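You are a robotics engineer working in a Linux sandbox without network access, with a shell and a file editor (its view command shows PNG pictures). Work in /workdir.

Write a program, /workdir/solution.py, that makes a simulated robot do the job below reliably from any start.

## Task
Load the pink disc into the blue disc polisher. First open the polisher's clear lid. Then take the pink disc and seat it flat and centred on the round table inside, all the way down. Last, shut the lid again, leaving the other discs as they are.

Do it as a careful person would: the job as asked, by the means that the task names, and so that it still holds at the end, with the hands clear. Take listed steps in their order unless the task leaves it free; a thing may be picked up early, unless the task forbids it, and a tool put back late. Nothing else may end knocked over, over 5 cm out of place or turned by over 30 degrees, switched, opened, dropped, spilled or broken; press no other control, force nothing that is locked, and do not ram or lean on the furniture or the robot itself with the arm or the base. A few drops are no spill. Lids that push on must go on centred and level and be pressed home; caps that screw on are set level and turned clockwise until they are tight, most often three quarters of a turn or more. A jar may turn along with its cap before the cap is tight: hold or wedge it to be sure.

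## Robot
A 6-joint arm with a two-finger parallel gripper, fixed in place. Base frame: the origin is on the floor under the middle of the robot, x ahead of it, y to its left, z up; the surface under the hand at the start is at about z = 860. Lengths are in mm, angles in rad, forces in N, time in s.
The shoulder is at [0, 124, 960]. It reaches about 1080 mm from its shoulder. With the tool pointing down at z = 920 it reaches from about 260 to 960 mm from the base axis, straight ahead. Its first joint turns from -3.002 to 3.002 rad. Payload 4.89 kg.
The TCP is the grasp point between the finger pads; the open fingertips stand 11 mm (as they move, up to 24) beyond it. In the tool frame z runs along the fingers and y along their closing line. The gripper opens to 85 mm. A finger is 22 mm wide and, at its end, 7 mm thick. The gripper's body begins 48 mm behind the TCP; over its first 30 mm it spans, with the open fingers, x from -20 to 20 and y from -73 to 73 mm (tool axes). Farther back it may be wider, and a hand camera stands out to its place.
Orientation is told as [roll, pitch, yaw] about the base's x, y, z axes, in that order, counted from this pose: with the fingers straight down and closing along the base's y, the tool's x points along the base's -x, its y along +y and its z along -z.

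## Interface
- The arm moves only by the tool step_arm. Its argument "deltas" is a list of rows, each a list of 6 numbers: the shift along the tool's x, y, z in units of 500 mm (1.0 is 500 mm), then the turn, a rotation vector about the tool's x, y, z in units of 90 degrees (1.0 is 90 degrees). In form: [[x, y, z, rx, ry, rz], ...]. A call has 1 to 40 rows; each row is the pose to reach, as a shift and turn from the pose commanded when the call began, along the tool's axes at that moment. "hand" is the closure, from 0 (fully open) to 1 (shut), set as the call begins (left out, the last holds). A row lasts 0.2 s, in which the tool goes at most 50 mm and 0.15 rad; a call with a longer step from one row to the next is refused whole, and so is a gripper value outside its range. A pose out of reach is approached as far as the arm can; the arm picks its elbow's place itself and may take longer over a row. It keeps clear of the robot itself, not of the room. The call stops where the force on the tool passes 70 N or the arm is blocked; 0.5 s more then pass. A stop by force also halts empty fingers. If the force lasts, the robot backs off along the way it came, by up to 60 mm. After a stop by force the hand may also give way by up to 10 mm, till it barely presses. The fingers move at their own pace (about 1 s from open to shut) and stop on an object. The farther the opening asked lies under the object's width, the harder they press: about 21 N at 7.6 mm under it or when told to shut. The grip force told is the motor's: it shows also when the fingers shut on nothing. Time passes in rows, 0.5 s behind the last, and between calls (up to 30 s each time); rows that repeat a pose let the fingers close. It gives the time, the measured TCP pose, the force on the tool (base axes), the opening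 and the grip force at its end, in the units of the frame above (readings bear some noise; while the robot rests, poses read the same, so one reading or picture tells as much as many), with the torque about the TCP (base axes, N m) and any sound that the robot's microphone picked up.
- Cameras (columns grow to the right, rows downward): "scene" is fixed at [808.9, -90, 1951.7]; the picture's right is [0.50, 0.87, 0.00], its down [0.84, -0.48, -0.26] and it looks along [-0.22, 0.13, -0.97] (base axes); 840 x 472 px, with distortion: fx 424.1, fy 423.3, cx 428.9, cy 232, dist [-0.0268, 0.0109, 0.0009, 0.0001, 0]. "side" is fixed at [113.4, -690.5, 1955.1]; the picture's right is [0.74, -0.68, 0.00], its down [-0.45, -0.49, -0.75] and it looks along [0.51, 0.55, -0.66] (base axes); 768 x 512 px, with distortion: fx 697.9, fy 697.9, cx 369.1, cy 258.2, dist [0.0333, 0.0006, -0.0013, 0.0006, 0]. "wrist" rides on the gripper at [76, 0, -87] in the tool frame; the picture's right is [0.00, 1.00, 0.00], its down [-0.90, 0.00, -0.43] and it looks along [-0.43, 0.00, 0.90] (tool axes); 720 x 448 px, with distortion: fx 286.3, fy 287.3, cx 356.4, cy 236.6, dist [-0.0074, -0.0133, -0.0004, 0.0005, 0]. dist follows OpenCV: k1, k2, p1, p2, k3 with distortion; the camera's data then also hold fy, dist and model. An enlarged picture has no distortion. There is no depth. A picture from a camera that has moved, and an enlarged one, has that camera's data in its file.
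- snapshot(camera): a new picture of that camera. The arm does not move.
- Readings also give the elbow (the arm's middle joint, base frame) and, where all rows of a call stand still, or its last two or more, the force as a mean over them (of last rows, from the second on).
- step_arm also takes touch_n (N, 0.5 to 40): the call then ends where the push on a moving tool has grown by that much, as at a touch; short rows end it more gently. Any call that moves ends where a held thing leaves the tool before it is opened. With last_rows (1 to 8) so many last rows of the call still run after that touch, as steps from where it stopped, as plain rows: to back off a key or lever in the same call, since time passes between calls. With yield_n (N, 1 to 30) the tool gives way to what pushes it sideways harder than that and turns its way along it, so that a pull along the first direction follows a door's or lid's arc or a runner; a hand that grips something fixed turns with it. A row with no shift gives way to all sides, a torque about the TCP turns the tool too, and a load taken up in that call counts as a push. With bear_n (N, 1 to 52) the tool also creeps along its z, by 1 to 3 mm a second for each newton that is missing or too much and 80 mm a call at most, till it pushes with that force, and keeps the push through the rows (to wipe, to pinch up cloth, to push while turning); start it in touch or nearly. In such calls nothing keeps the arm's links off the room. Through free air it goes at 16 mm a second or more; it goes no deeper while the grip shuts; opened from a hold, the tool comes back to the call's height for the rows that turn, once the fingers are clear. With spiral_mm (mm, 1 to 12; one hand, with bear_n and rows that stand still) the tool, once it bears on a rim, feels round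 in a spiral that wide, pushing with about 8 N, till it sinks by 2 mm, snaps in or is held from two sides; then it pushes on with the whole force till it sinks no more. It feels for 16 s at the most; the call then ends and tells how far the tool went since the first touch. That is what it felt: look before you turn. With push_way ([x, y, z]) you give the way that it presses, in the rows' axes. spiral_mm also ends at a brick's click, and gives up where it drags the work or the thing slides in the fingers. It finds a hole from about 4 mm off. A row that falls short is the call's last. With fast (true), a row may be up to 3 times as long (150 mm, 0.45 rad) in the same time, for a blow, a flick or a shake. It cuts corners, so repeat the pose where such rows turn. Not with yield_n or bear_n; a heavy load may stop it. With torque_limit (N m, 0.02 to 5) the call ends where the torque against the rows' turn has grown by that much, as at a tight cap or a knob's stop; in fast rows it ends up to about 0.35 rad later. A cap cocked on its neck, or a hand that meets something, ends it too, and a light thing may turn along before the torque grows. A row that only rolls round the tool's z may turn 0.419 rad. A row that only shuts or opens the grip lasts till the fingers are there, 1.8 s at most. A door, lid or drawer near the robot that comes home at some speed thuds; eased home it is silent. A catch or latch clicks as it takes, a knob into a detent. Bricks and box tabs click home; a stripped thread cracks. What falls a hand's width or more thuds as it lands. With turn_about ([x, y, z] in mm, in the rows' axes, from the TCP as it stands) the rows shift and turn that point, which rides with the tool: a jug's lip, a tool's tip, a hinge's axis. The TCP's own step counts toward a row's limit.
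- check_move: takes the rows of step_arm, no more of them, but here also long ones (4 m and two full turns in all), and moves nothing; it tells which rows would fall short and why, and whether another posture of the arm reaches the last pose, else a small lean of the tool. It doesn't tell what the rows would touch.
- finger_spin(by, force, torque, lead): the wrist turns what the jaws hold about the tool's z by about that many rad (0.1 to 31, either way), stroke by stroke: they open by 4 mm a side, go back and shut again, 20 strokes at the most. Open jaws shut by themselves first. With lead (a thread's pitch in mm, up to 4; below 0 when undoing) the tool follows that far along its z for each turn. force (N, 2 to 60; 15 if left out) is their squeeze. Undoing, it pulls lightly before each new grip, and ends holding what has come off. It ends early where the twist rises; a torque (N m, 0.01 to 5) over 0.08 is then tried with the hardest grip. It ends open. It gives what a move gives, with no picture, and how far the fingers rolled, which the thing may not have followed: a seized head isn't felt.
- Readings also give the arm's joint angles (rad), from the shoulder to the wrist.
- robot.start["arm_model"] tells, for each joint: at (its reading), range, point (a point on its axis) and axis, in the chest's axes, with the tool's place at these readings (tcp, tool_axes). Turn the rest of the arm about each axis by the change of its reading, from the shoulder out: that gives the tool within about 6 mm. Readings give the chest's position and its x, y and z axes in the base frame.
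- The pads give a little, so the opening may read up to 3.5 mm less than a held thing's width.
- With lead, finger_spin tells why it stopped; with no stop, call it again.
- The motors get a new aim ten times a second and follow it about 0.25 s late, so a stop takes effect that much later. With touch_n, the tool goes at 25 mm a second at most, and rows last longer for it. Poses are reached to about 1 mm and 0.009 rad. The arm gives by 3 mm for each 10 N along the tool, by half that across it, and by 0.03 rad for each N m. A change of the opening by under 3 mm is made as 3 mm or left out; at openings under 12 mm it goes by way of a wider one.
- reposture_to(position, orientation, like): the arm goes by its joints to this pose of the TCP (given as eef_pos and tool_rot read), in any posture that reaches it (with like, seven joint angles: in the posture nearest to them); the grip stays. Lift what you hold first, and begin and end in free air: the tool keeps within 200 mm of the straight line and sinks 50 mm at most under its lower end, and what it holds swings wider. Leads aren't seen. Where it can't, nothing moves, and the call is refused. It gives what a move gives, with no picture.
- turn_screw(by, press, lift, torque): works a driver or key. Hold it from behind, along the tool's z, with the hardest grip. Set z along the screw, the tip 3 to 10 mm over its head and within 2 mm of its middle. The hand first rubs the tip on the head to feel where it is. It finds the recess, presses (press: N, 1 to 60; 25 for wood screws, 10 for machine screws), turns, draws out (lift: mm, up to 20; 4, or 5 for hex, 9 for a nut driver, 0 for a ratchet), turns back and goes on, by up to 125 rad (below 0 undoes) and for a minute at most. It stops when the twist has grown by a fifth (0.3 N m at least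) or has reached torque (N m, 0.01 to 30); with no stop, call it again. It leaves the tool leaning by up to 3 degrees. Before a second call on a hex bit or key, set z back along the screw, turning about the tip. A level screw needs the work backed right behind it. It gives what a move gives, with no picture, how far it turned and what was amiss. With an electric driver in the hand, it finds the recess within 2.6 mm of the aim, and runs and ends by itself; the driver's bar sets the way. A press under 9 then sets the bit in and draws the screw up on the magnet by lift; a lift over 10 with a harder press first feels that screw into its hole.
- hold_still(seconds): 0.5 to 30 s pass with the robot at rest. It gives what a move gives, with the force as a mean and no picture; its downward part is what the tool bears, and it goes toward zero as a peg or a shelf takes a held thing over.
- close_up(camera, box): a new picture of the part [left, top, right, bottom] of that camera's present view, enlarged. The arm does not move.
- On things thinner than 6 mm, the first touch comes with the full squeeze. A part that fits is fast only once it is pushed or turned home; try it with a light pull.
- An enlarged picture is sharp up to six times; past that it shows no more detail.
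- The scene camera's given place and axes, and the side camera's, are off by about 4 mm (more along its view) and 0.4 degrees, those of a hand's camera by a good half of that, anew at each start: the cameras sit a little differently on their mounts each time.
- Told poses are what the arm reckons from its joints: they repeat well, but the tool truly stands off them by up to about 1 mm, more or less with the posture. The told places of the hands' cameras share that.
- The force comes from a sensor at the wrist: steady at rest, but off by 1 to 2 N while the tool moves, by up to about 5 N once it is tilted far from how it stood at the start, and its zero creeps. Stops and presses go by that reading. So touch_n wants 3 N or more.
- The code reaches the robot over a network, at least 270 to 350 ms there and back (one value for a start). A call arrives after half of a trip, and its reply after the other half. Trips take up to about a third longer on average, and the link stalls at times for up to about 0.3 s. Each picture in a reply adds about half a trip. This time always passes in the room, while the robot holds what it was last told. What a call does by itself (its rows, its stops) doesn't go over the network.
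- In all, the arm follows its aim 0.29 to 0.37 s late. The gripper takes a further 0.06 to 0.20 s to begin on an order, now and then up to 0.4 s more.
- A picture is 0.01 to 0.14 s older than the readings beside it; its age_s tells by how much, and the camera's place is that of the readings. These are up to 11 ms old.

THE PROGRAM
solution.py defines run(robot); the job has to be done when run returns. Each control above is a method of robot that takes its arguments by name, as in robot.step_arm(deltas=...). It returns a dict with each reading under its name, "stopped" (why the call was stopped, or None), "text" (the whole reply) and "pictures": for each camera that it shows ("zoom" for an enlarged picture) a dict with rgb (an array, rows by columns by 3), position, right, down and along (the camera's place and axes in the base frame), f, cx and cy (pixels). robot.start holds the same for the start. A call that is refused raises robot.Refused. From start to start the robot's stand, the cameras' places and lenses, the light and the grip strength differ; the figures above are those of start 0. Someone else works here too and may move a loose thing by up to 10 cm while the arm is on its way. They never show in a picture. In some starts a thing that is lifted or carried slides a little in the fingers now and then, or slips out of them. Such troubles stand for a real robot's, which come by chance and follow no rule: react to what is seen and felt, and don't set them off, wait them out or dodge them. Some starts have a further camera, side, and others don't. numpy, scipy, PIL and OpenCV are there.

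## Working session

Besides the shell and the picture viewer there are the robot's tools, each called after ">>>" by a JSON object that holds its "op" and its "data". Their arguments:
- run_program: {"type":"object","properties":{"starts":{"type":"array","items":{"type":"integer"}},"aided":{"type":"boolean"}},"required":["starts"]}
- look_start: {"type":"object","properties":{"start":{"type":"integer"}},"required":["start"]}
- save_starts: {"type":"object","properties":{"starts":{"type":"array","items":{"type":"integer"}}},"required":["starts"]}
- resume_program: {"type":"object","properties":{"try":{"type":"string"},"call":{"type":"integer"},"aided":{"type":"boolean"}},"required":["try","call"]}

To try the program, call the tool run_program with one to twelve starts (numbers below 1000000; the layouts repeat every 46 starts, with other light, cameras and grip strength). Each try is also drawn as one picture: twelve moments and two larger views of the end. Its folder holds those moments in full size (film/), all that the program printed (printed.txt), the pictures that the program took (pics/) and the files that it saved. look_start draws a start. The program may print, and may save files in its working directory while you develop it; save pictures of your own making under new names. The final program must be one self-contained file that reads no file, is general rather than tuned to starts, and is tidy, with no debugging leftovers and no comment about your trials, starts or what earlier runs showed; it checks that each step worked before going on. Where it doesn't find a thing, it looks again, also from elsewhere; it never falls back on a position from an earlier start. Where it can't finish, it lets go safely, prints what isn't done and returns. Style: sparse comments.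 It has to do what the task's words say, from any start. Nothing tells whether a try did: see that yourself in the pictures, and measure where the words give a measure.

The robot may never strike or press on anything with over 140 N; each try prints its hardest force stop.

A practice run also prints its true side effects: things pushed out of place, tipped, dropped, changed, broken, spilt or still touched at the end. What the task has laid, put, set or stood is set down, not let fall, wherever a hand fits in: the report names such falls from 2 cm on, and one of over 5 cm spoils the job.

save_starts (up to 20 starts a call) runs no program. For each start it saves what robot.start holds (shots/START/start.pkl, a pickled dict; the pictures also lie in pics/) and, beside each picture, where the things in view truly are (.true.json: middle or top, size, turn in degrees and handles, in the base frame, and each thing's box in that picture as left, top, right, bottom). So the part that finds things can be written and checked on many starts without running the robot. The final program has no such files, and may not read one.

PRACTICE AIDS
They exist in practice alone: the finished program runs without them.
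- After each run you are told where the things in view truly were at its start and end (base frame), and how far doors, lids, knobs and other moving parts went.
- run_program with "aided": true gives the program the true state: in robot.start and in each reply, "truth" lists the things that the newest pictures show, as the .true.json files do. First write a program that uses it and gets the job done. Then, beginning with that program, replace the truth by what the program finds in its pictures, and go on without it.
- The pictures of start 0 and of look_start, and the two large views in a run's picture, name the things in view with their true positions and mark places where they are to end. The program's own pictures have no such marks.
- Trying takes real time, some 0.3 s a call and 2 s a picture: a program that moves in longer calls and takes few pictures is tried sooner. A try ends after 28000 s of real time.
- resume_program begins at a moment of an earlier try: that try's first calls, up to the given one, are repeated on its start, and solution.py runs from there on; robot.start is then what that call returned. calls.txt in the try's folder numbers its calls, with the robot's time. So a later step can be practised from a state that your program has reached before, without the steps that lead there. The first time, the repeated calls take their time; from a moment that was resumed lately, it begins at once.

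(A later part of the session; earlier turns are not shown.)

```bash
cd /workdir; cut -c1-240 runs/019_start30/log.txt | tail -n +28
```

```text
   >> measure_table None (array([784.2, 120.1, 917. ]), array([ 0.2, -0.8,  0.1]))
26 search_disc 57.8 [ 726.7 -248.2 1158.8] f [-0.1  0.  -0.3] w 24.0 q6 -1.389  
27 search_disc truth [([868.0, -193.0, 926.0], 93, -45.0)] [96.3]
   >> fit_standing (array([ 868. , -193.8,  925. ]), array([-0.7, -0.7, -0. ]), np.float64(0.8166666666666667)) 
28 grasp_lean would fall short: row 4 (row 4: joint 3 at its end (1 is at the shoulder); short by 8.0 mm and 0.0 rad; no clear posture reaches the last pose from here; it does with the tool turned by [0.0, -0.262, 0.0] rad about the base ax
   >> grasp_lean 15.0 
30 locate_disc 62.8 [ 748.6 -229.9 1064.6] f [1.1 0.  0.1] w 24.0 q6 -2.841  
31 locate_disc truth [([868.0, -193.0, 926.0], 93, -45.0)] [96.3]
   >> fit_standing (array([ 867.2, -193.1,  924.6]), array([-0.7, -0.7, -0. ]), np.float64(0.9)) 
32 locate_disc 64.9 [ 807.4 -182.1 1033.3] f [ 0.5 -0.3 -0.1] w 24.0 q6 -2.742  
33 locate_disc truth [([868.0, -193.0, 926.0], 93, -45.0)] [96.3]
   >> fit_standing (array([ 867.3, -192.9,  923.3]), array([-0.7, -0.7, -0. ]), np.float64(0.9416666666666667)) 
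34 grip_disc 66.9 [ 860.9 -183.5 1038.5] f [ 0.4 -0.4 -0.1] w 24.0 q6 -2.726  
35 grip_disc 70.9 [ 861.5 -183.8  964. ] f [ 0.5 -0.3  0.1] w 24.0 q6 -2.726  
36 grip_disc 72.6 [ 861.5 -183.9  964.2] f [ 0.4 -0.3  0.1] w 1.6 q6 -2.726  
37 _dropping 75.0 [ 862.7 -181.7 1031.1] f [ 0.9 -0.3 -0.5] w 1.6 q6 -2.714  
38 _dropping 76.8 [ 862.7 -181.8 1031.1] f [ 0.7 -0.3 -0.9] w 8.0 q6 -2.714  
39 _dropping 78.7 [ 861.  -183.6 1104.1] f [ 0.8 -0.5 -0.3] w 8.0 q6 -2.717  
DROP 67.71004211758125 2.21679936567949
41 search_disc 83.6 [ 728.  -247.7 1160.7] f [-0.2  0.   0.6] w 24.0 q6 -1.389  
42 search_disc truth [([862.0, -188.0, 925.0], 95, -46.0)] [96.3]
   >> fit_standing (array([ 862.8, -187.8,  922.5]), array([-0.7, -0.7, -0.1]), np.float64(0.8333333333333334)) 
   >> grasp_lean 0.0 
44 locate_disc 88.3 [ 770.4 -250.7 1072.7] f [0.1 0.4 0. ] w 24.0 q6 -2.862  
45 locate_disc truth [([862.0, -188.0, 925.0], 95, -46.0)] [96.3]
   >> fit_standing (array([ 860.7, -188.2,  924.8]), array([-0.7, -0.7, -0.1]), np.float64(0.9166666666666666)) 
46 locate_disc 90.4 [ 822.4 -198.  1042.5] f [0.7 0.1 0. ] w 24.0 q6 -2.768  
47 locate_disc truth [([862.0, -188.0, 925.0], 95, -46.0)] [96.3]
   >> fit_standing (array([ 860.7, -187.6,  923.4]), array([-0.7, -0.7, -0.1]), np.float64(0.9333333333333333)) 
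48 grip_disc 92.3 [ 863.3 -185.3 1040.9] f [ 0.2 -0.4 -0.6] w 24.0 q6 -2.744  
49 grip_disc 96.5 [ 863.5 -184.5  965.4] f [ 0.1 -0.6  0.5] w 24.0 q6 -2.742  
50 grip_disc 98.2 [ 863.4 -184.5  965.5] f [ 0.1 -0.4  0. ] w 1.6 q6 -2.751  
51 pull_disc 100.5 [ 863.3 -184.6 1015.6] f [ 0.   0.2 -0.3] w 0.0 q6 -2.74 stopped in row 5: the held thing left the tool; the commanded pose is  
52 pull_disc 102.0 [ 863.3 -184.6 1015.6] f [-0.3  0.3 -0.1] w 24.0 q6 -2.74  
53 pull_disc 103.4 [ 863.3 -184.8 1040.3] f [ 0.2 -0.1 -0.6] w 24.0 q6 -2.74  
   >> pull_disc False 
55 search_disc 108.5 [ 728.6 -247.9 1160.3] f [ 0.2 -0.3  0.5] w 24.0 q6 -1.389  
56 search_disc truth [([865.0, -186.0, 926.0], 90, -45.0)] [96.3]
   >> fit_standing (array([ 865.9, -186.4,  924.3]), array([-0.7, -0.7,  0. ]), np.float64(0.8166666666666667)) 
   >> grasp_lean 0.0 
58 locate_disc 113.3 [ 772.7 -249.1 1074.3] f [ 0.2 -0.2  0.1] w 24.0 q6 -2.85  
59 locate_disc truth [([865.0, -186.0, 926.0], 90, -45.0)] [96.3]
   >> fit_standing (array([ 864.3, -186.3,  926.1]), array([-0.7, -0.7,  0. ]), np.float64(0.9)) 
60 locate_disc 115.4 [ 825.7 -196.2 1044.3] f [ 0.2 -0.2 -0.2] w 24.0 q6 -2.765  
61 locate_disc truth [([865.0, -186.0, 926.0], 90, -45.0)] [96.3]
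   >> fit_standing (array([ 864.1, -186.1,  925.5]), array([-0.7, -0.7,  0. ]), np.float64(0.9416666666666667)) 
62 grip_disc 117.4 [ 864.9 -185.3 1041.8] f [ 0.3  0.2 -0.2] w 24.0 q6 -2.735  
63 grip_disc 121.3 [ 864.4 -185.4  967.9] f [ 0.5 -0.1  0.2] w 24.0 q6 -2.742  
64 grip_disc 123.1 [ 864.5 -185.5  968.1] f [-0.1  0.3  0.1] w 1.6 q6 -2.742  
65 pull_disc 125.0 [ 864.6 -185.5 1017.7] f [-0.1 -0.1 -0.4] w 1.6 q6 -2.735  
66 pull_disc 127.0 [ 863.7 -185.5 1117.2] f [ 0.  -0.4 -0.6] w 2.0 q6 -2.735  ['out of reach, approached as far as the arm can: row 5 (row 5: joint 3 at its end (1 is at the shoulder); short by 9.0 mm and 0.0 rad)']
   !! Trouble the pink disc could not be drawn out
67 let_go 128.4 [ 862.1 -185.  1124.2] f [-0.1  0.1 -0.1] w 2.0 q6 -2.737  ['out of reach, approached as far as the arm can: row 2 (row 2: joint 3 at its end (1 is at the shoulder); short by 3.0 mm and 0.017 rad)']
68 set_down 137.3 [ 863.3 -185.3 1006.4] f [ 0.3 -0.5 -0.1] w 2.0 q6 -2.735  
69 set_down 140.9 [ 864.1 -185.8  972.5] f [ 0.4 -0.5  1.1] w 2.0 q6 -2.744 stopped in row 14: the force on the tool changed by as much as was ask 
70 set_down 142.5 [ 864.1 -185.8  972.6] f [ 0.4 -0.1  0.2] w 24.0 q6 -2.744  
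71 set_down 144.4 [ 864.4 -185.6 1042. ] f [ 0.   0.2 -0.2] w 24.0 q6 -2.733  
72 let_go 145.6 [ 864.4 -185.6 1042.2] f [ 0.   0.3 -0.2] w 24.0 q6 -2.733  
73 let_go 147.5 [ 864.4 -185.8 1087.3] f [-0.1 -0.5 -0.3] w 24.0 q6 -2.733  
74 let_go 148.7 [ 864.9 -185.9 1099.5] f [-0.2 -0.1 -0.4] w 24.0 q6 -2.733  
   >> let_go None 
76 search_disc 153.6 [ 728.4 -248.2 1161. ] f [-0.1 -0.1  0.3] w 24.0 q6 -1.391  
77 search_disc truth [([867.0, -188.0, 926.0], 90, -45.0)] [96.3]
   >> fit_standing (array([ 867.5, -188.8,  925. ]), array([-0.7, -0.7, -0. ]), np.float64(0.8166666666666667)) 
78 grasp_lean would fall short: row 4 (row 4: joint 3 at its end (1 is at the shoulder); short by 5.0 mm and 0.0 rad; no clear posture reaches the last pose from here; it does with the tool turned by [0.0, -0.262, 0.0] rad about the base ax
   >> grasp_lean 15.0 
80 locate_disc 158.8 [ 748.1 -225.  1064.9] f [ 0.8 -0.4  0.1] w 24.0 q6 -2.831  
81 locate_disc truth [([867.0, -188.0, 926.0], 90, -45.0)] [96.3]
   >> fit_standing (array([ 866.5, -188.7,  925. ]), array([-0.7, -0.7,  0. ]), np.float64(0.9)) 
82 locate_disc 160.9 [ 806.7 -177.  1033.7] f [ 0.7 -0.6  0.3] w 24.0 q6 -2.731  
83 locate_disc truth [([867.0, -188.0, 926.0], 90, -45.0)] [96.3]
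   >> fit_standing (array([ 866.4, -188.6,  924.4]), array([-0.7, -0.7,  0. ]), np.float64(0.9416666666666667)) 
84 grip_disc 162.8 [ 859.6 -180.1 1039.7] f [ 0.9 -0.1  0. ] w 24.0 q6 -2.719  
85 grip_disc 166.8 [ 859.5 -180.6  964.8] f [ 0.9 -0.3  0.4] w 24.0 q6 -2.719  
86 grip_disc 168.5 [ 859.5 -180.7  965.1] f [ 0.6 -0.6  0.5] w 1.6 q6 -2.721  
87 pull_disc 170.5 [ 859.2 -180.6 1015. ] f [ 0.7 -0.4 -0.1] w 1.6 q6 -2.712  
88 pull_disc 172.4 [ 858.9 -180.5 1126.2] f [ 0.8 -0.5 -0.2] w 1.6 q6 -2.712  
   >> pull_disc True 
89 look_inside 177.4 [ 783.5  120.5 1132.4] f [ 0.1 -0.3  0.1] w 1.6 q6 -0.021  
90 look_inside truth [([784.0, 120.0, 1091.0], 90, -180.0)] [96.3]
   >> fit_lying [783.5 119.1 917. ] 
   >> look_inside [783.5 119.1 917. ] 
91 lay_disc 179.2 [ 782.9  128.4 1064.3] f [-0.4  0.2 -0.3] w 1.6 q6 -0.002  
92 lay_disc 184.9 [ 783.5  129.1 1021.9] f [ 0.1 -0.4  1. ] w 1.6 q6 -0.002 stopped in row 24: the force on the tool changed by as much as was ask 
93 lay_disc 188.3 [783.9 100.9 992.9] f [-1.   1.2  1.5] w 1.6 q6 -0.394  
94 lay_disc 190.0 [783.9 101.  992.9] f [-1.4  1.   2. ] w 8.0 q6 -0.394  
95 lay_disc 192.0 [ 783.1   82.1 1008.4] f [-0.9  1.   1.1] w 8.0 q6 -0.428  
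96 lay_disc 193.5 [ 783.1   82.1 1008.3] f [-1.4  1.2  1.1] w 32.0 q6 -0.417  
97 lay_disc 198.4 [784.   67.2 947.5] f [-1.1  0.   0.3] w 32.0 q6 -0.206  
98 lay_disc 200.0 [784.2  60.9 947.6] f [-0.7  0.6  0.5] w 32.0 q6 -0.215  
99 lay_disc 201.7 [ 783.5  118.5 1042. ] f [-0.2  0.   0. ] w 32.0 q6 -0.019  
   >> lay_disc None 
100 look_inside 203.3 [ 782.7  119.4 1134.5] f [-0.1  0.1 -0.3] w 32.0 q6 -0.019  
101 look_inside truth [([784.0, 119.0, 918.0], 0, 171.0)] [96.4]
   >> fit_lying [783.1 117.  919. ] 
   >> look_inside [783.1 117.  917. ] 
   >> disc_offset [-0.5 -2.1  0. ] 
102 nudge_disc 206.1 [783.1  55.1 967.1] f [ 1.2  0.1 -0.4] w 0.0 q6 0.035  
103 nudge_disc 209.1 [784.   55.6 938.8] f [ 1.2  0.3 -0.6] w 0.0 q6 0.035  
104 nudge_disc 212.2 [783.7  61.1 939.3] f [0.9 0.1 0. ] w 0.0 q6 0.044 stopped in row 10: the force on the tool changed by as much as was ask 
105 nudge_disc 213.4 [783.2  58.6 938.1] f [ 1.1  0.1 -0.6] w 0.0 q6 0.04  
106 nudge_disc 215.1 [ 783.6   92.2 1031.9] f [ 1.1  0.  -0.9] w 0.0 q6 0.091  
107 look_inside 216.9 [ 783.9  118.5 1134.2] f [-0.5 -0.4  0.1] w 32.0 q6 -0.019  
108 look_inside truth [([784.0, 123.0, 918.0], 0, 171.0)] [96.5]
   >> fit_lying [783.2 122.6 919. ] 
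   >> look_inside [783.2 122.6 917. ] 
   >> disc_offset [-0.4  3.5  0. ] 
109 nudge_disc 219.7 [784.4 184.  966.5] f [-1.   0.5  0.7] w 0.0 q6 -0.084  
110 nudge_disc 222.7 [783.2 184.3 939. ] f [-1.2  0.7  1.7] w 0.0 q6 -0.082  
111 nudge_disc 225.0 [784.1 181.2 939. ] f [-0.8  0.5  0.5] w 0.0 q6 -0.084 stopped in row 7: the force on the tool changed by as much as was aske 
112 nudge_disc 226.1 [783.6 183.5 938.1] f [-1.2  0.7  0.5] w 0.0 q6 -0.079  
113 nudge_disc 227.9 [ 782.8  145.8 1031.9] f [-1.1  0.5  0.2] w 0.0 q6 -0.136  
114 look_inside 229.8 [ 783.9  119.8 1134.5] f [-0.3  0.1  0.2] w 32.0 q6 -0.016  
115 look_inside truth [([784.0, 119.0, 918.0], 0, 170.0)] [96.5]
   >> fit_lying [782.3 118.2 919. ] 
   >> look_inside [782.3 118.2 917. ] 
   >> disc_offset [-1.2 -0.9  0. ] 
116 look_inside 231.5 [ 783.9  118.8 1133.2] f [-0.5  0.  -0.2] w 32.0 q6 -0.017  
117 look_inside truth [([784.0, 119.0, 918.0], 0, 170.0)] [96.5]
   >> fit_lying [782.2 118.2 919. ] 
   >> look_inside [782.2 118.2 917. ] 
118 take_bar 235.3 [ 852.7  228.  1127.6] f [ 1.5 -0.5 -0.7] w 20.8 q6 0.962  
119 take_bar 236.5 [ 853.8  226.  1123.3] f [ 1.3 -0.4 -0.1] w 20.8 q6 0.956  
120 take_bar 239.2 [ 867.4  212.4 1087.5] f [ 1.3 -0.7 -0.2] w 20.8 q6 0.935  
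121 take_bar 241.4 [ 867.4  212.4 1087.8] f [ 1.5 -0.6  0.5] w 8.0 q6 0.949  
   >> take_bar None 
122 turn_lid 246.3 [ 767.4  112.7 1062.1] f [ 3.5  2.  -3.8] w 8.0 q6 0.855  
123 turn_lid 249.9 [730.4  75.5 985.4] f [4.5 2.9 0.7] w 8.0 q6 0.859  
124 turn_lid 252.5 [728.7  74.2 976.3] f [3.5 3.9 2.7] w 8.0 q6 0.864  
125 leave_bar 254.9 [728.7  74.2 976.5] f [ 0.8 -0.7  1.7] w 21.2 q6 0.866  
126 leave_bar 256.8 [ 697.5   72.5 1009.9] f [ 1.2 -0.7  0.8] w 21.2 q6 0.852  
127 turn_lid 258.9 [ 605.1  -19.5 1121.4] f [ 1.7 -0.6  1.2] w 21.2 q6 0.625  
   >> turn_lid None 0.11596128678595118
```

```bash
cd /workdir; cut -c1-240 runs/019_start32/log.txt | tail -n +40; echo ------; cut -c1-240 runs/019_start34/log.txt | tail -n +40
```

```text
34 grip_disc 74.2 [ 833.9 -156.3  967.5] f [-0.1 -0.5 -0.1] w 24.4 q6 -2.723  
35 grip_disc 75.9 [ 833.9 -156.2  967.6] f [-0.2 -0.5 -0.1] w 1.7 q6 -2.723  
36 _dropping 78.6 [ 832.6 -159.4 1044.6] f [-0.3 -0.2 -0.9] w 1.7 q6 -2.73  
37 _dropping 80.6 [ 832.6 -159.3 1044.4] f [ 0.  -0.2 -0.7] w 8.1 q6 -2.728  
38 _dropping 82.7 [ 833.6 -156.4 1107.5] f [-0.5  0.1 -0.7] w 8.1 q6 -2.723  
DROP 77.51823664871036 -3.155055353590341
40 search_disc 87.5 [ 694.  -213.8 1159.7] f [-0.3  0.5 -0.5] w 24.1 q6 -1.375  
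41 search_disc truth [([817.0, -179.0, 946.0], 120, -43.0)] [96.2]
43 search_disc 91.3 [ 672.9 -234.3 1080.1] f [-1.   0.5 -0.3] w 24.1 q6 -1.667  
44 search_disc truth [([817.0, -179.0, 946.0], 120, -43.0)] [96.2]
   >> fit_standing (array([ 822.4, -177.5,  945.3]), array([-0.6, -0.6, -0.5]), np.float64(0.7200000000000001)) 
45 grasp_lean would fall short: row 1, 2 (row 1: joint 6 at its end (1 is at the shoulder); short by 6.0 mm and 0.105 rad; another posture of the arm reaches the last pose)
   >> grasp_lean 15.0 
47 locate_disc 97.1 [ 661.3 -253.8 1003.6] f [-0.5  0.8  0.1] w 24.1 q6 -2.993  
48 locate_disc truth [([817.0, -179.0, 946.0], 120, -43.0)] [96.2]
   >> fit_standing (array([ 820.4, -177.7,  945.3]), array([-0.6, -0.6, -0.5]), np.float64(0.735)) 
49 locate_disc 99.4 [ 722.1 -203.1 1018.7] f [-0.7  0.4 -0.4] w 24.1 q6 -2.84  
50 locate_disc truth [([817.0, -179.0, 946.0], 120, -43.0)] [96.2]
   >> fit_standing (array([ 818.6, -178.9,  944.7]), array([-0.6, -0.6, -0.5]), np.float64(0.7725)) 
51 grip_disc 101.6 [ 765.5 -207.5 1043.8] f [-0.8  0.7 -0.4] w 24.1 q6 -2.812  
52 grip_disc 104.7 [ 783.3 -189.4 1002.3] f [-1.1  0.6  0.2] w 24.1 q6 -2.77  
53 grip_disc 106.6 [ 783.1 -189.6 1002.5] f [-1.5 -0.4  0.8] w 4.3 q6 -2.777  
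54 stand_disc_up 109.9 [ 822.1 -144.5 1040.7] f [-0.6 -0.2 -0.8] w 3.2 q6 -2.691  
55 set_down 111.3 [ 822.2 -144.7 1039.6] f [-0.8 -0.2  0.2] w 3.2 q6 -2.691 stopped in row 3: the force on the tool changed by as much as was aske 
56 set_down 113.0 [ 822.2 -144.7 1039.6] f [-0.9 -0.3 -0.2] w 24.4 q6 -2.691  
57 set_down 115.1 [ 821.9 -144.3 1109.7] f [-0.5 -0.3 -0.4] w 24.4 q6 -2.698  
   >> stand_disc_up None 
59 search_disc 119.9 [ 694.1 -213.1 1159.9] f [-0.5  0.6 -0.3] w 24.4 q6 -1.375  
60 search_disc truth [([834.0, -144.0, 926.0], 85, -49.0)] [96.2]
   >> fit_standing (array([ 796.9, -175.7,  958. ]), array([-0.8, -0.4,  0.4]), np.float64(0.54)) 
61 grasp_lean would fall short: row 1, 2 (row 1: joint 3 at its end (1 is at the shoulder); short by 5.0 mm and 0.07 rad; another posture of the arm reaches the last pose)
   >> grasp_lean 15.0 
63 locate_disc 125.0 [ 738.4 -139.8 1132.6] f [-0.4 -1.4 -0.8] w 24.4 q6 -2.288  
64 locate_disc truth [([834.0, -144.0, 926.0], 85, -49.0)] [96.2]
   >> fit_standing (array([ 811.4, -165. ,  945.5]), array([-0.4, -0.4,  0.8]), np.float64(0.27)) 
65 grasp_lean would fall short: row 1, 2, 3, 4 (row 1: joint 3 at its end (1 is at the shoulder); short by 62.0 mm and 0.314 rad; another posture of the arm reaches the last pose)
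66 grasp_lean would fall short: row 1 (row 1: joint 3 at its end (1 is at the shoulder); short by 6.0 mm and 0.035 rad; another posture of the arm reaches the last pose)
   >> grasp_lean 30.0 
68 locate_disc 129.4 [ 771.1  -75.6 1104.8] f [-0.3 -1.4 -0.2] w 24.4 q6 -2.449  
69 locate_disc truth [([834.0, -144.0, 926.0], 85, -49.0)] [96.2]
   >> fit_standing (array([ 799.4, -164.5,  936.6]), array([-0.6, -0.3,  0.7]), np.float64(0.255)) 
70 grasp_lean would fall short: row 1, 2, 3, 4 (row 1: joint 3 at its end (1 is at the shoulder); short by 47.0 mm and 0.489 rad; another posture of the arm reaches the last pose)
71 grasp_lean would fall short: row 1, 2, 3 (row 1: joint 3 at its end (1 is at the shoulder); short by 16.0 mm and 0.209 rad; another posture of the arm reaches the last pose)
   >> grasp_lean 30.0 
73 locate_disc 133.4 [ 775.4  -74.6 1098.2] f [ 0.1 -1.3 -0.5] w 24.4 q6 -2.028  
74 locate_disc truth [([834.0, -144.0, 926.0], 85, -49.0)] [96.2]
   >> fit_standing (array([ 798.3, -160.1,  934.4]), array([-0.4, -0.5,  0.8]), np.float64(0.32999999999999996)) 
75 locate_disc 136.2 [ 766.4  -75.1 1020.2] f [-0.1 -0.6 -0.2] w 24.4 q6 -2.782  
76 locate_disc truth [([834.0, -144.0, 926.0], 85, -49.0)] [96.2]
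   >> fit_standing (array([ 797. , -180.8,  897.3]), array([-0.4, -0.4,  0.8]), np.float64(0.24166666666666667)) 
77 grasp_lean would fall short: row 1, 2, 3 (row 1: joint 3 at its end (1 is at the shoulder); short by 27.0 mm and 0.175 rad; another posture of the arm reaches the last pose)
   >> grasp_lean 15.0 
79 locate_disc 139.5 [ 796.3  -97.1 1065.1] f [-0.7 -1.1 -1. ] w 24.4 q6 -2.279  
80 locate_disc truth [([834.0, -144.0, 926.0], 85, -49.0)] [96.2]
   >> fit_standing (array([ 807. , -179.8,  937.2]), array([-0.6, -0.3,  0.7]), np.float64(0.4650000000000001)) 
82 search_disc 142.3 [ 796.1  -97.7 1131.1] f [ 0.4 -0.9 -1.4] w 24.4 q6 -2.283  ['out of reach, approached as far as the arm can: row 3 (row 3: joint 3 at its end (1 is at the shoulder); short by 30.0 mm and 0.0 rad)']
   !! Trouble the arm was stopped on its way
83 let_go 143.6 [ 795.9  -97.8 1130.7] f [ 0.5 -1.1 -1.2] w 24.4 q6 -2.281  
   >> let_go None 
84 search_disc would fall short: row 1 (row 1: joint 3 at its end (1 is at the shoulder); short by 148.0 mm and 1.937 rad; another posture of the arm reaches the last pose)
85 search_disc would fall short: row 1 (row 1: joint 3 at its end (1 is at the shoulder); short by 176.0 mm and 2.251 rad; another posture of the arm reaches the last pose)
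87 search_disc 146.0 [ 793.7  -98.5 1139.2] f [ 0.  -1.1 -1.3] w 24.4 q6 -2.286  ['out of reach, approached as far as the arm can: row 1 (row 1: joint 3 at its end (1 is at the shoulder); short by 20.0 mm and 0.0 rad)']
   !! Trouble the arm was stopped on its way
88 let_go 147.2 [ 793.6  -98.5 1139.1] f [-0.1 -1.  -1.3] w 24.4 q6 -2.286  
   >> let_go None 
89 search_disc would fall short: row 1 (row 1: joint 3 at its end (1 is at the shoulder); short by 145.0 mm and 1.937 rad; another posture of the arm reaches the last pose)
90 search_disc would fall short: row 1 (row 1: joint 3 at its end (1 is at the shoulder); short by 176.0 mm and 2.251 rad; another posture of the arm reaches the last pose)
92 search_disc 149.7 [ 791.5  -99.  1148.7] f [ 0.3 -1.  -1.5] w 24.4 q6 -2.299  ['out of reach, approached as far as the arm can: row 1 (row 1: joint 3 at its end (1 is at the shoulder); short by 12.0 mm and 0.0 rad)']
   !! Trouble the arm was stopped on its way
93 let_go 151.0 [ 791.5  -98.8 1148.5] f [ 0.2 -0.9 -1.5] w 24.4 q6 -2.299  
   >> let_go None 
------
   >> fit_standing (array([ 797.2, -192.5,  923.9]), array([-0.7, -0.7, -0. ]), np.float64(0.9166666666666666)) 
35 locate_disc 71.8 [ 758.4 -202.7 1042. ] f [ 0.3 -0.2  0. ] w 24.1 q6 -2.813  
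36 locate_disc truth [([797.0, -193.0, 926.0], 93, -45.0)] [96.6]
   >> fit_standing (array([ 797. , -192.2,  923.4]), array([-0.7, -0.7, -0. ]), np.float64(0.9416666666666667)) 
37 grip_disc 74.1 [ 798.9 -190.9 1040.3] f [-0.5  0.   0. ] w 24.1 q6 -2.775  
38 grip_disc 78.2 [ 799.2 -190.9  965.6] f [ 0.3  0.2 -0.2] w 24.1 q6 -2.775  
39 grip_disc 80.0 [ 799.2 -190.9  965.7] f [0.2 0.5 0. ] w 1.7 q6 -2.775  
40 _dropping 82.5 [ 800.7 -188.2 1037.9] f [ 0.   0.3 -0.6] w 1.7 q6 -2.77  
41 _dropping 84.5 [ 800.7 -188.2 1037.8] f [ 0.3  0.1 -0.6] w 8.1 q6 -2.772  
42 _dropping 86.6 [ 799.1 -190.7 1105.8] f [-0.2 -0.3  0.1] w 8.1 q6 -2.784  
DROP 72.47302483007388 3.1108677701623453
44 search_disc 91.4 [ 656.8 -247.  1160.8] f [0.  0.3 0.3] w 24.1 q6 -1.447  
45 search_disc truth [([784.0, -216.0, 946.0], 121, -41.0)] [96.6]
47 search_disc 95.4 [ 635.1 -268.4 1079.8] f [-0.2  0.2  0.2] w 24.1 q6 -1.78  
48 search_disc truth [([784.0, -216.0, 946.0], 121, -41.0)] [96.6]
   >> fit_standing (array([ 794.9, -210.4,  942.3]), array([-0.6, -0.6, -0.6]), np.float64(0.705)) 
49 grasp_lean would fall short: row 1, 2 (row 1: joint 6 at its end (1 is at the shoulder); short by 10.0 mm and 0.175 rad; another posture of the arm reaches the last pose)
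   >> grasp_lean 15.0 
51 locate_disc 101.2 [ 631.1 -284.4  996.4] f [-0.6  0.2  0.6] w 24.1 q6 -3.06  
52 locate_disc truth [([784.0, -216.0, 946.0], 121, -41.0)] [96.6]
   >> fit_standing (array([ 789.5, -212.9,  944. ]), array([-0.6, -0.6, -0.5]), np.float64(0.7200000000000001)) 
53 locate_disc 103.4 [ 691.2 -237.6 1016.2] f [-0.9  0.2  0.3] w 24.1 q6 -2.901  
54 locate_disc truth [([784.0, -216.0, 946.0], 121, -41.0)] [96.6]
   >> fit_standing (array([ 788.8, -213.5,  943.3]), array([-0.6, -0.6, -0.5]), np.float64(0.78)) 
55 grip_disc 105.5 [ 731.6 -242.7 1040.3] f [-1.   0.5  0.4] w 24.1 q6 -2.857  
56 grip_disc 108.7 [ 751.9 -224.5  999.4] f [-0.3  0.   0.5] w 24.1 q6 -2.81  
57 grip_disc 114.8 [ 751.8 -224.7  999.6] f [-1.  -0.7  1.2] w 6.1 q6 -2.815  
58 grip_disc 116.5 [ 751.8 -224.8  999.5] f [-0.7  0.6  0.5] w 23.5 q6 -2.815  
59 grip_disc 118.4 [ 732.2 -242.  1039.8] f [-0.3  0.3  0.5] w 23.5 q6 -2.861  
   >> stand_disc_up None 
61 search_disc 123.7 [ 656.5 -247.6 1160.5] f [0.  0.6 0. ] w 23.5 q6 -1.445  
62 search_disc truth [([790.0, -212.0, 946.0], 120, -45.0)] [96.6]
64 search_disc 127.4 [ 635.1 -268.4 1079.9] f [-0.3  0.4  0.9] w 23.5 q6 -1.775  
65 search_disc truth [([790.0, -212.0, 946.0], 120, -45.0)] [96.6]
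   >> fit_standing (array([ 797.3, -207.6,  943.8]), array([-0.6, -0.5, -0.5]), np.float64(0.705)) 
66 grasp_lean would fall short: row 1 (row 1: joint 6 at its end (1 is at the shoulder); short by 5.0 mm and 0.087 rad; another posture of the arm reaches the last pose)
   >> grasp_lean 15.0 
68 locate_disc 133.1 [ 629.9 -269.6 1000.5] f [-0.9  0.1  0.4] w 23.5 q6 -2.96  
69 locate_disc truth [([790.0, -212.0, 946.0], 120, -45.0)] [96.6]
   >> fit_standing (array([ 794.5, -209.3,  944.2]), array([-0.7, -0.5, -0.5]), np.float64(0.735)) 
70 locate_disc 135.4 [ 695.2 -225.7 1017.1] f [-0.7 -0.1  0.7] w 23.5 q6 -2.796  
71 locate_disc truth [([790.0, -212.0, 946.0], 120, -45.0)] [96.6]
   >> fit_standing (array([ 793.2, -210. ,  943.4]), array([-0.7, -0.6, -0.5]), np.float64(0.7725)) 
72 grip_disc 137.7 [ 738.1 -233.4 1043. ] f [-0.8  0.   0.4] w 23.5 q6 -2.77  
73 grip_disc 140.8 [ 757.5 -217.3 1000.3] f [-0.5 -0.1  0.4] w 23.5 q6 -2.73  
74 grip_disc 143.9 [ 757.2 -217.6 1000.6] f [-1.1 -1.   1.5] w 5.2 q6 -2.737  
75 grip_disc 145.6 [ 757.2 -217.3 1000.5] f [-0.7  0.3  0.4] w 24.1 q6 -2.73  
76 grip_disc 147.6 [ 737.6 -233.4 1043.1] f [-0.3  0.3  0.3] w 24.1 q6 -2.772  
   >> stand_disc_up None 
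78 search_disc 152.8 [ 655.8 -248.1 1159.8] f [0.2 0.6 0.4] w 24.1 q6 -1.449  
79 search_disc truth [([792.0, -208.0, 946.0], 120, -46.0)] [96.6]
   >> fit_standing (array([ 789.9, -205.2,  946. ]), array([-0.7, -0.5, -0.5]), np.float64(0.54)) 
80 grasp_lean would fall short: row 1 (row 1: joint 6 at its end (1 is at the shoulder); short by 3.0 mm and 0.035 rad; another posture of the arm reaches the last pose)
   >> grasp_lean 15.0 
82 locate_disc 157.9 [ 621.3 -260.7 1004.5] f [-0.4  0.5  0.3] w 24.1 q6 -2.909  
83 locate_disc truth [([792.0, -208.0, 946.0], 120, -46.0)] [96.6]
   >> fit_standing (array([ 798. , -205.9,  943.5]), array([-0.7, -0.5, -0.5]), np.float64(0.75)) 
84 locate_disc 160.2 [ 698.9 -217.4 1017.4] f [-1.   0.   0.4] w 24.1 q6 -2.738  
85 locate_disc truth [([792.0, -208.0, 946.0], 120, -46.0)] [96.6]
   >> fit_standing (array([ 796.3, -206.8,  942.9]), array([-0.7, -0.5, -0.5]), np.float64(0.7725)) 
86 grip_disc 162.3 [ 739.2 -227.6 1041.9] f [-1.1  0.8  0. ] w 24.1 q6 -2.71  
87 grip_disc 165.3 [ 759.4 -212.8  999.3] f [-0.8  0.1  0.7] w 24.1 q6 -2.67  
88 grip_disc 171.4 [ 759.7 -213.4  999.9] f [-1.1 -0.7  1.8] w 5.5 q6 -2.681  
89 grip_disc 173.1 [ 759.6 -213.1  999.8] f [-0.5  0.   0.5] w 24.1 q6 -2.67  
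90 grip_disc 175.0 [ 738.8 -227.8 1041.7] f [-0.2  0.7  0.2] w 24.1 q6 -2.71  
   >> stand_disc_up None 
92 search_disc 180.0 [ 656.4 -247.9 1159.4] f [0.4 0.7 0.3] w 24.1 q6 -1.452  
93 search_disc truth [([797.0, -204.0, 947.0], 119, -49.0)] [96.6]
   >> fit_standing (array([ 795.9, -201.8,  946.4]), array([-0.7, -0.5, -0.5]), np.float64(0.54)) 
   >> grasp_lean 0.0 
95 locate_disc 184.7 [ 641.8 -281.7 1016.7] f [-0.3  0.5  0.5] w 24.1 q6 -3.005  
96 locate_disc truth [([797.0, -204.0, 947.0], 119, -49.0)] [96.6]
   >> fit_standing (array([ 800.7, -201.6,  944.7]), array([-0.7, -0.5, -0.5]), np.float64(0.735)) 
97 locate_disc 187.0 [ 715.2 -234.1 1029.1] f [-0.9  0.4  0.3] w 24.1 q6 -2.834  
98 locate_disc truth [([797.0, -204.0, 947.0], 119, -49.0)] [96.6]
   >> fit_standing (array([ 799.5, -202.1,  943.6]), array([-0.7, -0.5, -0.5]), np.float64(0.7424999999999999)) 
99 grip_disc 189.2 [ 753.5 -233.3 1045.7] f [-0.2  0.7 -0.2] w 24.1 q6 -2.796  
100 grip_disc 192.2 [ 773.5 -220.1 1004.1] f [-0.2  0.6  0.5] w 24.1 q6 -2.758  
101 grip_disc 193.9 [ 773.1 -220.4 1004.1] f [-1.6 -0.3  0.7] w 3.5 q6 -2.758  
102 stand_disc_up 196.7 [ 798.9 -190.2 1041.7] f [ 0.1  0.2 -0.5] w 3.2 q6 -2.601  
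103 set_down 198.4 [ 799.  -190.1 1036. ] f [0.2 0.1 0.6] w 3.2 q6 -2.601 stopped in row 4: the force on the tool changed by as much as was aske 
104 set_down 200.1 [ 799.  -190.1 1036. ] f [0.3 0.  0. ] w 24.1 q6 -2.601  
105 set_down 202.1 [ 799.3 -190.1 1105.2] f [ 0.4  0.2 -0.5] w 24.1 q6 -2.601  
   >> stand_disc_up None 
107 search_disc 206.8 [ 656.8 -247.2 1160.2] f [0.2 0.3 0.1] w 24.1 q6 -1.449  
108 search_disc truth [([834.0, -164.0, 948.0], 54, -62.0)] [96.6]
   >> fit_standing (array([ 901.5, -175.6,  921.8]), array([ 0.1, -0.9,  0.4]), np.float64(0.31666666666666665)) 
109 grasp_lean would fall short: row 1, 2, 3, 4 (row 1: joint 6 at its end (1 is at the shoulder); short by 55.0 mm and 0.593 rad; no clear posture reaches the last pose from here; it does with the tool turned by [0.07, -0.524, 0.0] rad abo
110 grasp_lean would fall short: row 1, 2, 3, 4 (row 1: joint 6 at its end (1 is at the shoulder); short by 55.0 mm and 0.716 rad; another posture of the arm reaches the last pose)
111 grasp_lean would fall short: row 1, 2, 3, 4 (row 1: joint 6 at its end (1 is at the shoulder); short by 53.0 mm and 0.803 rad; another posture of the arm reaches the last pose)
   >> grasp_lean None 
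   >> fit_standing (array([ 810.4, -124.4,  926. ]), array([ 0.3, -0.9,  0. ]), np.float64(0.45)) 
112 grasp_lean would fall short: row 1, 2, 3, 4 (row 1: joint 6 at its end (1 is at the shoulder); short by 67.0 mm and 0.96 rad; another posture of the arm reaches the last pose)
113 grasp_lean would fall short: row 1, 2, 3, 4 (row 1: joint 6 at its end (1 is at the shoulder); short by 60.0 mm and 0.995 rad; another posture of the arm reaches the last pose)
114 grasp_lean would fall short: row 1, 2, 3, 4 (row 1: joint 6 at its end (1 is at the shoulder); short by 57.0 mm and 1.03 rad; another posture of the arm reaches the last pose)
   >> grasp_lean None 
116 search_disc 213.2 [ 635.4 -269.2 1080.4] f [0.3 0.5 0.7] w 24.1 q6 -1.78  
117 search_disc truth [([834.0, -164.0, 948.0], 54, -62.0)] [96.6]
   >> fit_standing (array([ 833. , -164.4,  942.2]), array([-0.8, -0.6,  0.1]), np.float64(0.6333333333333333)) 
   >> grasp_lean 0.0 
119 locate_disc 218.3 [ 729.7 -208.8 1092.6] f [-0.2  0.  -0.3] w 24.1 q6 -2.651  
120 locate_disc truth [([834.0, -164.0, 948.0], 54, -62.0)] [96.6]
   >> fit_standing (array([ 833.6, -165.3,  949.4]), array([-0.7, -0.5,  0.5]), np.float64(0.75)) 
121 locate_disc 221.2 [ 816.1 -150.4 1074.2] f [ 0.4 -0.5 -0.7] w 24.1 q6 -2.407  ['out of reach, approached as far as the arm can: row 4 (row 4: joint 3 at its end (1 is at the shoulder); short by 10.0 mm and 0.035 rad)']
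   !! Trouble the arm was stopped on its way
122 let_go 222.4 [ 815.8 -150.7 1074.2] f [ 0.3 -0.6 -0.9] w 24.1 q6 -2.407  
123 let_go 223.7 [ 815.5 -150.4 1076.1] f [ 0.4 -0.9 -0.7] w 24.1 q6 -2.407  ['out of reach, approached as far as the arm can: row 1 (row 1: joint 3 at its end (1 is at the shoulder); short by 7.0 mm and 0.0 rad)']
124 let_go 225.0 [ 814.6 -150.1 1080.1] f [ 0.8 -0.9 -0.7] w 24.1 q6 -2.409  ['out of reach, approached as far as the arm can: row 1 (row 1: joint 3 at its end (1 is at the shoulder); short by 20.0 mm and 0.0 rad)']
   >> let_go None 
126 search_disc 226.7 [ 812.3 -149.6 1088.8] f [ 0.4 -0.4 -1.2] w 24.1 q6 -2.41  ['out of reach, approached as far as the arm can: row 1 (row 1: joint 3 at its end (1 is at the shoulder); short by 19.0 mm and 0.0 rad)']
   !! Trouble the arm was stopped on its way
127 let_go 228.1 [ 812.2 -149.5 1088.5] f [ 0.  -0.2 -0.7] w 24.1 q6 -2.409  
128 let_go 229.3 [ 812.  -149.4 1090.2] f [ 0.3 -0.3 -1. ] w 24.1 q6 -2.41  ['out of reach, approached as far as the arm can: row 1 (row 1: joint 3 at its end (1 is at the shoulder); short by 7.0 mm and 0.0 rad)']
129 let_go 230.7 [ 810.5 -148.7 1094.8] f [ 0.  -0.9 -0.9] w 24.1 q6 -2.41  ['out of reach, approached as far as the arm can: row 1 (row 1: joint 3 at its end (1 is at the shoulder); short by 6.0 mm and 0.0 rad)']
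   >> let_go None 
131 search_disc 232.4 [ 808.1 -148.5 1104.4] f [ 0.3 -0.7 -0.8] w 24.1 q6 -2.419  ['out of reach, approached as far as the arm can: row 1 (row 1: joint 3 at its end (1 is at the shoulder); short by 22.0 mm and 0.0 rad)']
   !! Trouble the arm was stopped on its way
132 let_go 233.6 [ 808.1 -148.5 1104.3] f [ 0.5 -0.6 -1. ] w 24.1 q6 -2.419  
   >> let_go None 
```

```bash
cd /workdir; grep -h -E "nudge_disc|disc_offset|look_inside truth|measure_table None" runs/019_start35/log.txt | cut -c1-170; for f in runs/01[0-8]*/log.txt; do if grep -q nudge $f; then echo == $f; grep -h -E "nudge_disc|disc_offset|measure_table None" $f | cut -c1-170; fi; done
```

```text
   >> measure_table None (array([749.6, 155. , 917. ]), array([-0.3, -1.6,  4.3]))
53 look_inside truth [([749.0, 155.0, 1093.0], 90, 180.0)] [96.4]
64 look_inside truth [([747.0, 154.0, 918.0], 0, -180.0)] [96.5]
   >> disc_offset [-3.  -2.2  0. ] 
65 nudge_disc 139.6 [683.8 154.5 967.1] f [ 0.9 -0.5 -0.4] w 0.0 q6 -1.55  
66 nudge_disc 142.7 [684.2 154.5 938.4] f [ 1.  -0.5  0.8] w 0.0 q6 -1.55  
67 nudge_disc 146.1 [691.2 154.6 939.8] f [ 1.9 -0.8  0.6] w 0.0 q6 -1.545 stopped in row 11: the force on the tool changed by as much as was ask 
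68 nudge_disc 147.2 [688.6 154.4 938.6] f [ 1.5 -1.1  0.1] w 0.0 q6 -1.543  
69 nudge_disc 149.0 [ 721.8  154.8 1031.5] f [ 0.7 -0.4  0.2] w 0.0 q6 -1.543  
71 look_inside truth [([753.0, 154.0, 918.0], 0, -179.0)] [96.5]
   >> disc_offset [ 5.1 -1.7  0. ] 
72 nudge_disc 157.8 [814.9 155.2 966.8] f [-0.4 -0.2  0.5] w 0.0 q6 -1.545  
73 nudge_disc 161.0 [814.9 154.4 940. ] f [-0.6 -0.5  0.7] w 0.0 q6 -1.545 stopped in row 10: the force on the tool changed by as much as was ask 
74 nudge_disc 162.8 [ 775.3  155.3 1032.3] f [-0.2  0.  -0.1] w 0.0 q6 -1.543  
76 look_inside truth [([753.0, 154.0, 918.0], 0, -179.0)] [96.5]
   >> disc_offset [ 5.2 -1.8  0. ] 
77 nudge_disc 171.6 [815.5 154.9 967.1] f [-1.  -0.9  0. ] w 0.0 q6 -1.539  
78 nudge_disc 174.8 [815.4 154.8 940.1] f [-0.5 -0.5  1.8] w 0.0 q6 -1.539 stopped in row 10: the force on the tool changed by as much as was ask 
79 nudge_disc 176.6 [ 774.6  154.8 1031.7] f [-0.2 -0.4  0. ] w 0.0 q6 -1.545  
81 look_inside truth [([753.0, 154.0, 918.0], 0, -179.0)] [96.5]
   >> disc_offset [ 5.2 -1.7  0. ] 
82 nudge_disc 185.3 [815.  154.3 966.5] f [-1.  -0.4  0.7] w 0.0 q6 -1.539  
83 nudge_disc 188.3 [815.  154.8 940.1] f [-1.5 -0.8  2.8] w 0.0 q6 -1.539  
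84 nudge_disc 191.8 [808.3 154.6 940.5] f [-1.8 -0.6  3.8] w 0.0 q6 -1.539 stopped in row 13: the force on the tool changed by as much as was ask 
85 nudge_disc 193.0 [810.4 154.5 939.9] f [-3.3 -0.4  5.3] w 0.0 q6 -1.546  
86 nudge_disc 194.8 [ 775.3  155.  1029.9] f [-1.  -0.8 -0.2] w 0.0 q6 -1.538  
88 look_inside truth [([751.0, 154.0, 918.0], 0, -180.0)] [96.6]
   >> disc_offset [ 3.  -2.3  0. ] 
91 look_inside truth [([751.0, 154.0, 918.0], 0, -180.0)] [96.6]
   >> disc_offset [ 2.9 -1.8  0. ] 
92 nudge_disc 206.4 [812.8 154.9 966.4] f [-1.1 -0.7  0.5] w 0.0 q6 -1.543  
93 nudge_disc 209.6 [812.8 155.  940. ] f [-0.5 -0.8  1.5] w 0.0 q6 -1.543 stopped in row 10: the force on the tool changed by as much as was ask 
94 nudge_disc 211.4 [ 774.2  154.6 1032.4] f [-0.6 -0.6  0.5] w 0.0 q6 -1.532  
96 look_inside truth [([751.0, 154.0, 918.0], 0, -180.0)] [96.6]
   >> disc_offset [ 3.  -1.9  0. ] 
97 nudge_disc 220.1 [813.5 155.4 967. ] f [-0.3 -0.4  0.1] w 0.0 q6 -1.543  
98 nudge_disc 223.1 [813.4 154.5 939.9] f [-0.8 -0.4  3.3] w 0.0 q6 -1.543  
99 nudge_disc 226.3 [807.3 154.9 940.8] f [-1.9  0.   3. ] w 0.0 q6 -1.543 stopped in row 11: the force on the tool changed by as much as was ask 
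100 nudge_disc 227.5 [808.7 154.5 940.1] f [-4.3  0.2  5.6] w 0.0 q6 -1.543  
101 nudge_disc 229.3 [ 775.6  154.4 1029.5] f [-0.7 -0.4  0.2] w 0.0 q6 -1.541  
103 look_inside truth [([750.0, 154.0, 918.0], 0, -180.0)] [96.6]
   >> disc_offset [ 1.9 -2.   0. ] 
104 nudge_disc 236.0 [748.9  91.1 966.6] f [-0.6 -1.2 -1.1] w 0.0 q6 0.096  
105 nudge_disc 239.4 [748.9  91.5 939.9] f [-0.3 -1.2  0.1] w 0.0 q6 0.096 stopped in row 10: the force on the tool changed by as much as was ask 
106 nudge_disc 241.2 [ 748.4  127.8 1031.4] f [-0.4 -1.5 -0.7] w 0.0 q6 0.154  
108 look_inside truth [([750.0, 154.0, 918.0], 0, -180.0)] [96.7]
   >> disc_offset [ 1.9 -2.2  0. ] 
109 nudge_disc 245.9 [748.3  91.3 966.9] f [-0.2 -1.5 -0.7] w 0.0 q6 0.094  
110 nudge_disc 248.9 [748.5  90.8 939.5] f [-0.8 -1.9  1.5] w 0.0 q6 0.089  
111 nudge_disc 251.9 [748.8  96.8 939.6] f [-0.9 -4.2  2.9] w 0.0 q6 0.099  
112 nudge_disc 253.3 [748.3  96.8 939.8] f [-1.  -0.7  2.6] w 0.0 q6 0.103  
113 nudge_disc 254.9 [ 748.2  127.7 1030.7] f [-0.6 -1.1 -0.7] w 0.0 q6 0.154  
115 look_inside truth [([751.0, 159.0, 918.0], 0, 179.0)] [96.7]
   >> disc_offset [2.4 5.3 0. ] 
118 look_inside truth [([751.0, 159.0, 918.0], 0, 179.0)] [96.7]
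   >> disc_offset [2.4 5.5 0. ] 
119 nudge_disc 262.6 [747.6 221.4 966.2] f [0.8 0.7 0.6] w 0.0 q6 -0.026  
120 nudge_disc 265.6 [747.6 221.2 939.5] f [0.7 1.3 2.2] w 0.0 q6 -0.026  
121 nudge_disc 269.8 [748.4 213.  940.1] f [0.5 1.8 3.8] w 0.0 q6 -0.044 stopped in row 14: the force on the tool changed by as much as was ask 
122 nudge_disc 271.0 [748.6 213.2 939.9] f [ 0.4 -3.9  5.2] w 0.0 q6 -0.031  
123 nudge_disc 272.6 [ 747.6  181.5 1029.8] f [0.8 0.4 1. ] w 0.0 q6 -0.084  
125 look_inside truth [([751.0, 152.0, 918.0], 0, 179.0)] [96.8]
   >> disc_offset [ 3.2 -4.2  0. ] 
126 nudge_disc 277.4 [749.2  88.5 966.8] f [-0.9 -1.6 -0.3] w 0.0 q6 0.093  
127 nudge_disc 280.4 [749.   88.8 939.1] f [-0.9 -1.8  1.4] w 0.0 q6 0.093  
128 nudge_disc 284.4 [748.5  97.3 940.3] f [-1.  -2.7  2.6] w 0.0 q6 0.106 stopped in row 13: the force on the tool changed by as much as was ask 
129 nudge_disc 285.6 [748.3  97.1 940.2] f [-1.1  2.   3.6] w 0.0 q6 0.096  
130 nudge_disc 287.1 [ 748.6  127.1 1030.4] f [-0.3 -1.3 -1. ] w 0.0 q6 0.15  
132 look_inside truth [([751.0, 159.0, 918.0], 0, 179.0)] [96.8]
   >> disc_offset [1.9 5.6 0. ] 
133 nudge_disc 291.9 [748.7 221.2 966.4] f [0.4 0.4 0.6] w 0.0 q6 -0.021  
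134 nudge_disc 294.9 [748.9 221.3 939.7] f [0.7 1.4 3.7] w 0.0 q6 -0.021  
135 nudge_disc 298.3 [748.9 216.2 939. ] f [0.1 1.6 2.2] w 0.0 q6 -0.031 stopped in row 12: the force on the tool changed by as much as was ask 
136 nudge_disc 299.4 [749.2 218.  938. ] f [ 0.4 -1.8  4.4] w 0.0 q6 -0.024  
137 nudge_disc 301.2 [ 747.8  180.4 1031.4] f [-0.1 -0.1  0.6] w 0.0 q6 -0.094  
139 look_inside truth [([750.0, 154.0, 918.0], 0, 178.0)] [96.9]
   >> disc_offset [ 1.2 -2.7  0. ] 
140 nudge_disc 306.2 [748.5  89.3 966.7] f [-0.3 -1.  -0.5] w 0.0 q6 0.093  
141 nudge_disc 309.2 [748.8  90.2 939. ] f [-1.  -1.5  0.1] w 0.0 q6 0.094  
142 nudge_disc 312.4 [748.2  96.7 939.7] f [-0.9 -4.   2.4] w 0.0 q6 0.105  
143 nudge_disc 313.6 [748.2  96.7 940. ] f [-0.5 -0.4  2.3] w 0.0 q6 0.103  
144 nudge_disc 315.2 [ 747.6  127.6 1030.8] f [ 0.  -0.9 -1.7] w 0.0 q6 0.15  
146 look_inside truth [([749.0, 159.0, 918.0], 0, 178.0)] [96.9]
   >> disc_offset [0.3 5.6 0. ] 
== runs/015_start13/log.txt
   >> measure_table None (array([714.3, 119.2, 917. ]), array([1.7, 2.5, 1.1]))
   >> disc_offset [-0.3 -3.1  0. ] 
49 nudge_disc 111.9 [714.1  54.6 966.9] f [-0.7  0.4 -0.4] w 0.0 q6 0.042  
50 nudge_disc 114.9 [714.4  54.8 939.2] f [-0.8  0.5  0.1] w 0.0 q6 0.042  
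51 nudge_disc 117.1 [714.7  56.7 938.8] f [-1.2  0.6 -0.5] w 0.0 q6 0.04 stopped in row 7: the force on the tool changed by as much as was aske 
52 nudge_disc 118.3 [714.3  54.3 939. ] f [-1.1  0.5 -0.2] w 0.0 q6 0.037  
53 nudge_disc 120.1 [ 714.2   92.6 1031.3] f [-1.1  0.3 -0.9] w 0.0 q6 0.098  
   >> disc_offset [-0.6 -0.4  0. ] 
== runs/015_start9/log.txt
   >> measure_table None (array([750. , 154.4, 917. ]), array([-3.9,  1.8,  4.3]))
   >> disc_offset [ 1.7 -2.1  0. ] 
63 nudge_disc 132.7 [750.   90.6 967.8] f [-2.2  0.6  1.1] w 0.0 q6 0.093  
64 nudge_disc 135.7 [750.1  90.5 938.6] f [-1.9  0.2  1.4] w 0.0 q6 0.091  
65 nudge_disc 138.7 [750.2  96.3 939.1] f [-2.5  0.9  1.5] w 0.0 q6 0.101 stopped in row 10: the force on the tool changed by as much as was ask 
66 nudge_disc 139.8 [749.8  94.  939.2] f [-1.5  1.5  2.7] w 0.0 q6 0.096  
67 nudge_disc 141.6 [ 749.6  128.6 1031.3] f [-1.5 -0.1  0.4] w 0.0 q6 0.154  
   >> disc_offset [ 2.1 -0.4  0. ] 
== runs/016_start23/log.txt
   >> measure_table None (array([713.2, 120.1, 917. ]), array([-0.9,  0.2,  4.9]))
   >> disc_offset [-2.4 -0.8  0. ] 
50 nudge_disc 113.2 [649.4 120.5 966.4] f [-0.9  3.1  2.9] w 0.0 q6 -1.59  
51 nudge_disc 116.2 [648.9 120.1 938.7] f [-0.9  3.6  3.1] w 0.0 q6 -1.592  
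52 nudge_disc 119.3 [655.  120.  939.8] f [-0.5  3.   3.1] w 0.0 q6 -1.592 stopped in row 11: the force on the tool changed by as much as was ask 
53 nudge_disc 120.6 [653.2 119.9 939.4] f [0.6 3.2 4.4] w 0.0 q6 -1.59  
54 nudge_disc 122.3 [ 686.5  120.3 1030.8] f [-1.3  3.   2. ] w 0.0 q6 -1.587  
   >> disc_offset [ 0.4 -1.3  0. ] 
== runs/016_start28/log.txt
   >> measure_table None (array([713.6, 120. , 917. ]), array([-0.4,  0.5,  0.8]))
   >> disc_offset [-2.4 -1.3  0. ] 
50 nudge_disc 114.7 [648.9 119.2 966.7] f [-0.4 -1.2  0. ] w 0.0 q6 -1.592  
51 nudge_disc 117.7 [649.3 120.  939.1] f [-1.1 -1.3 -0.1] w 0.0 q6 -1.592  
52 nudge_disc 119.2 [649.6 120.4 939.2] f [-1.3 -1.1  0. ] w 0.0 q6 -1.59 stopped in row 2: the force on the tool changed by as much as was aske 
53 nudge_disc 120.4 [648.2 120.4 938.9] f [-0.9 -1.3 -0.4] w 0.0 q6 -1.59  
54 nudge_disc 122.2 [ 686.8  119.9 1031.4] f [-1.1 -0.8 -1.1] w 0.0 q6 -1.583  
   >> disc_offset [-2.  -1.3  0. ] 
```

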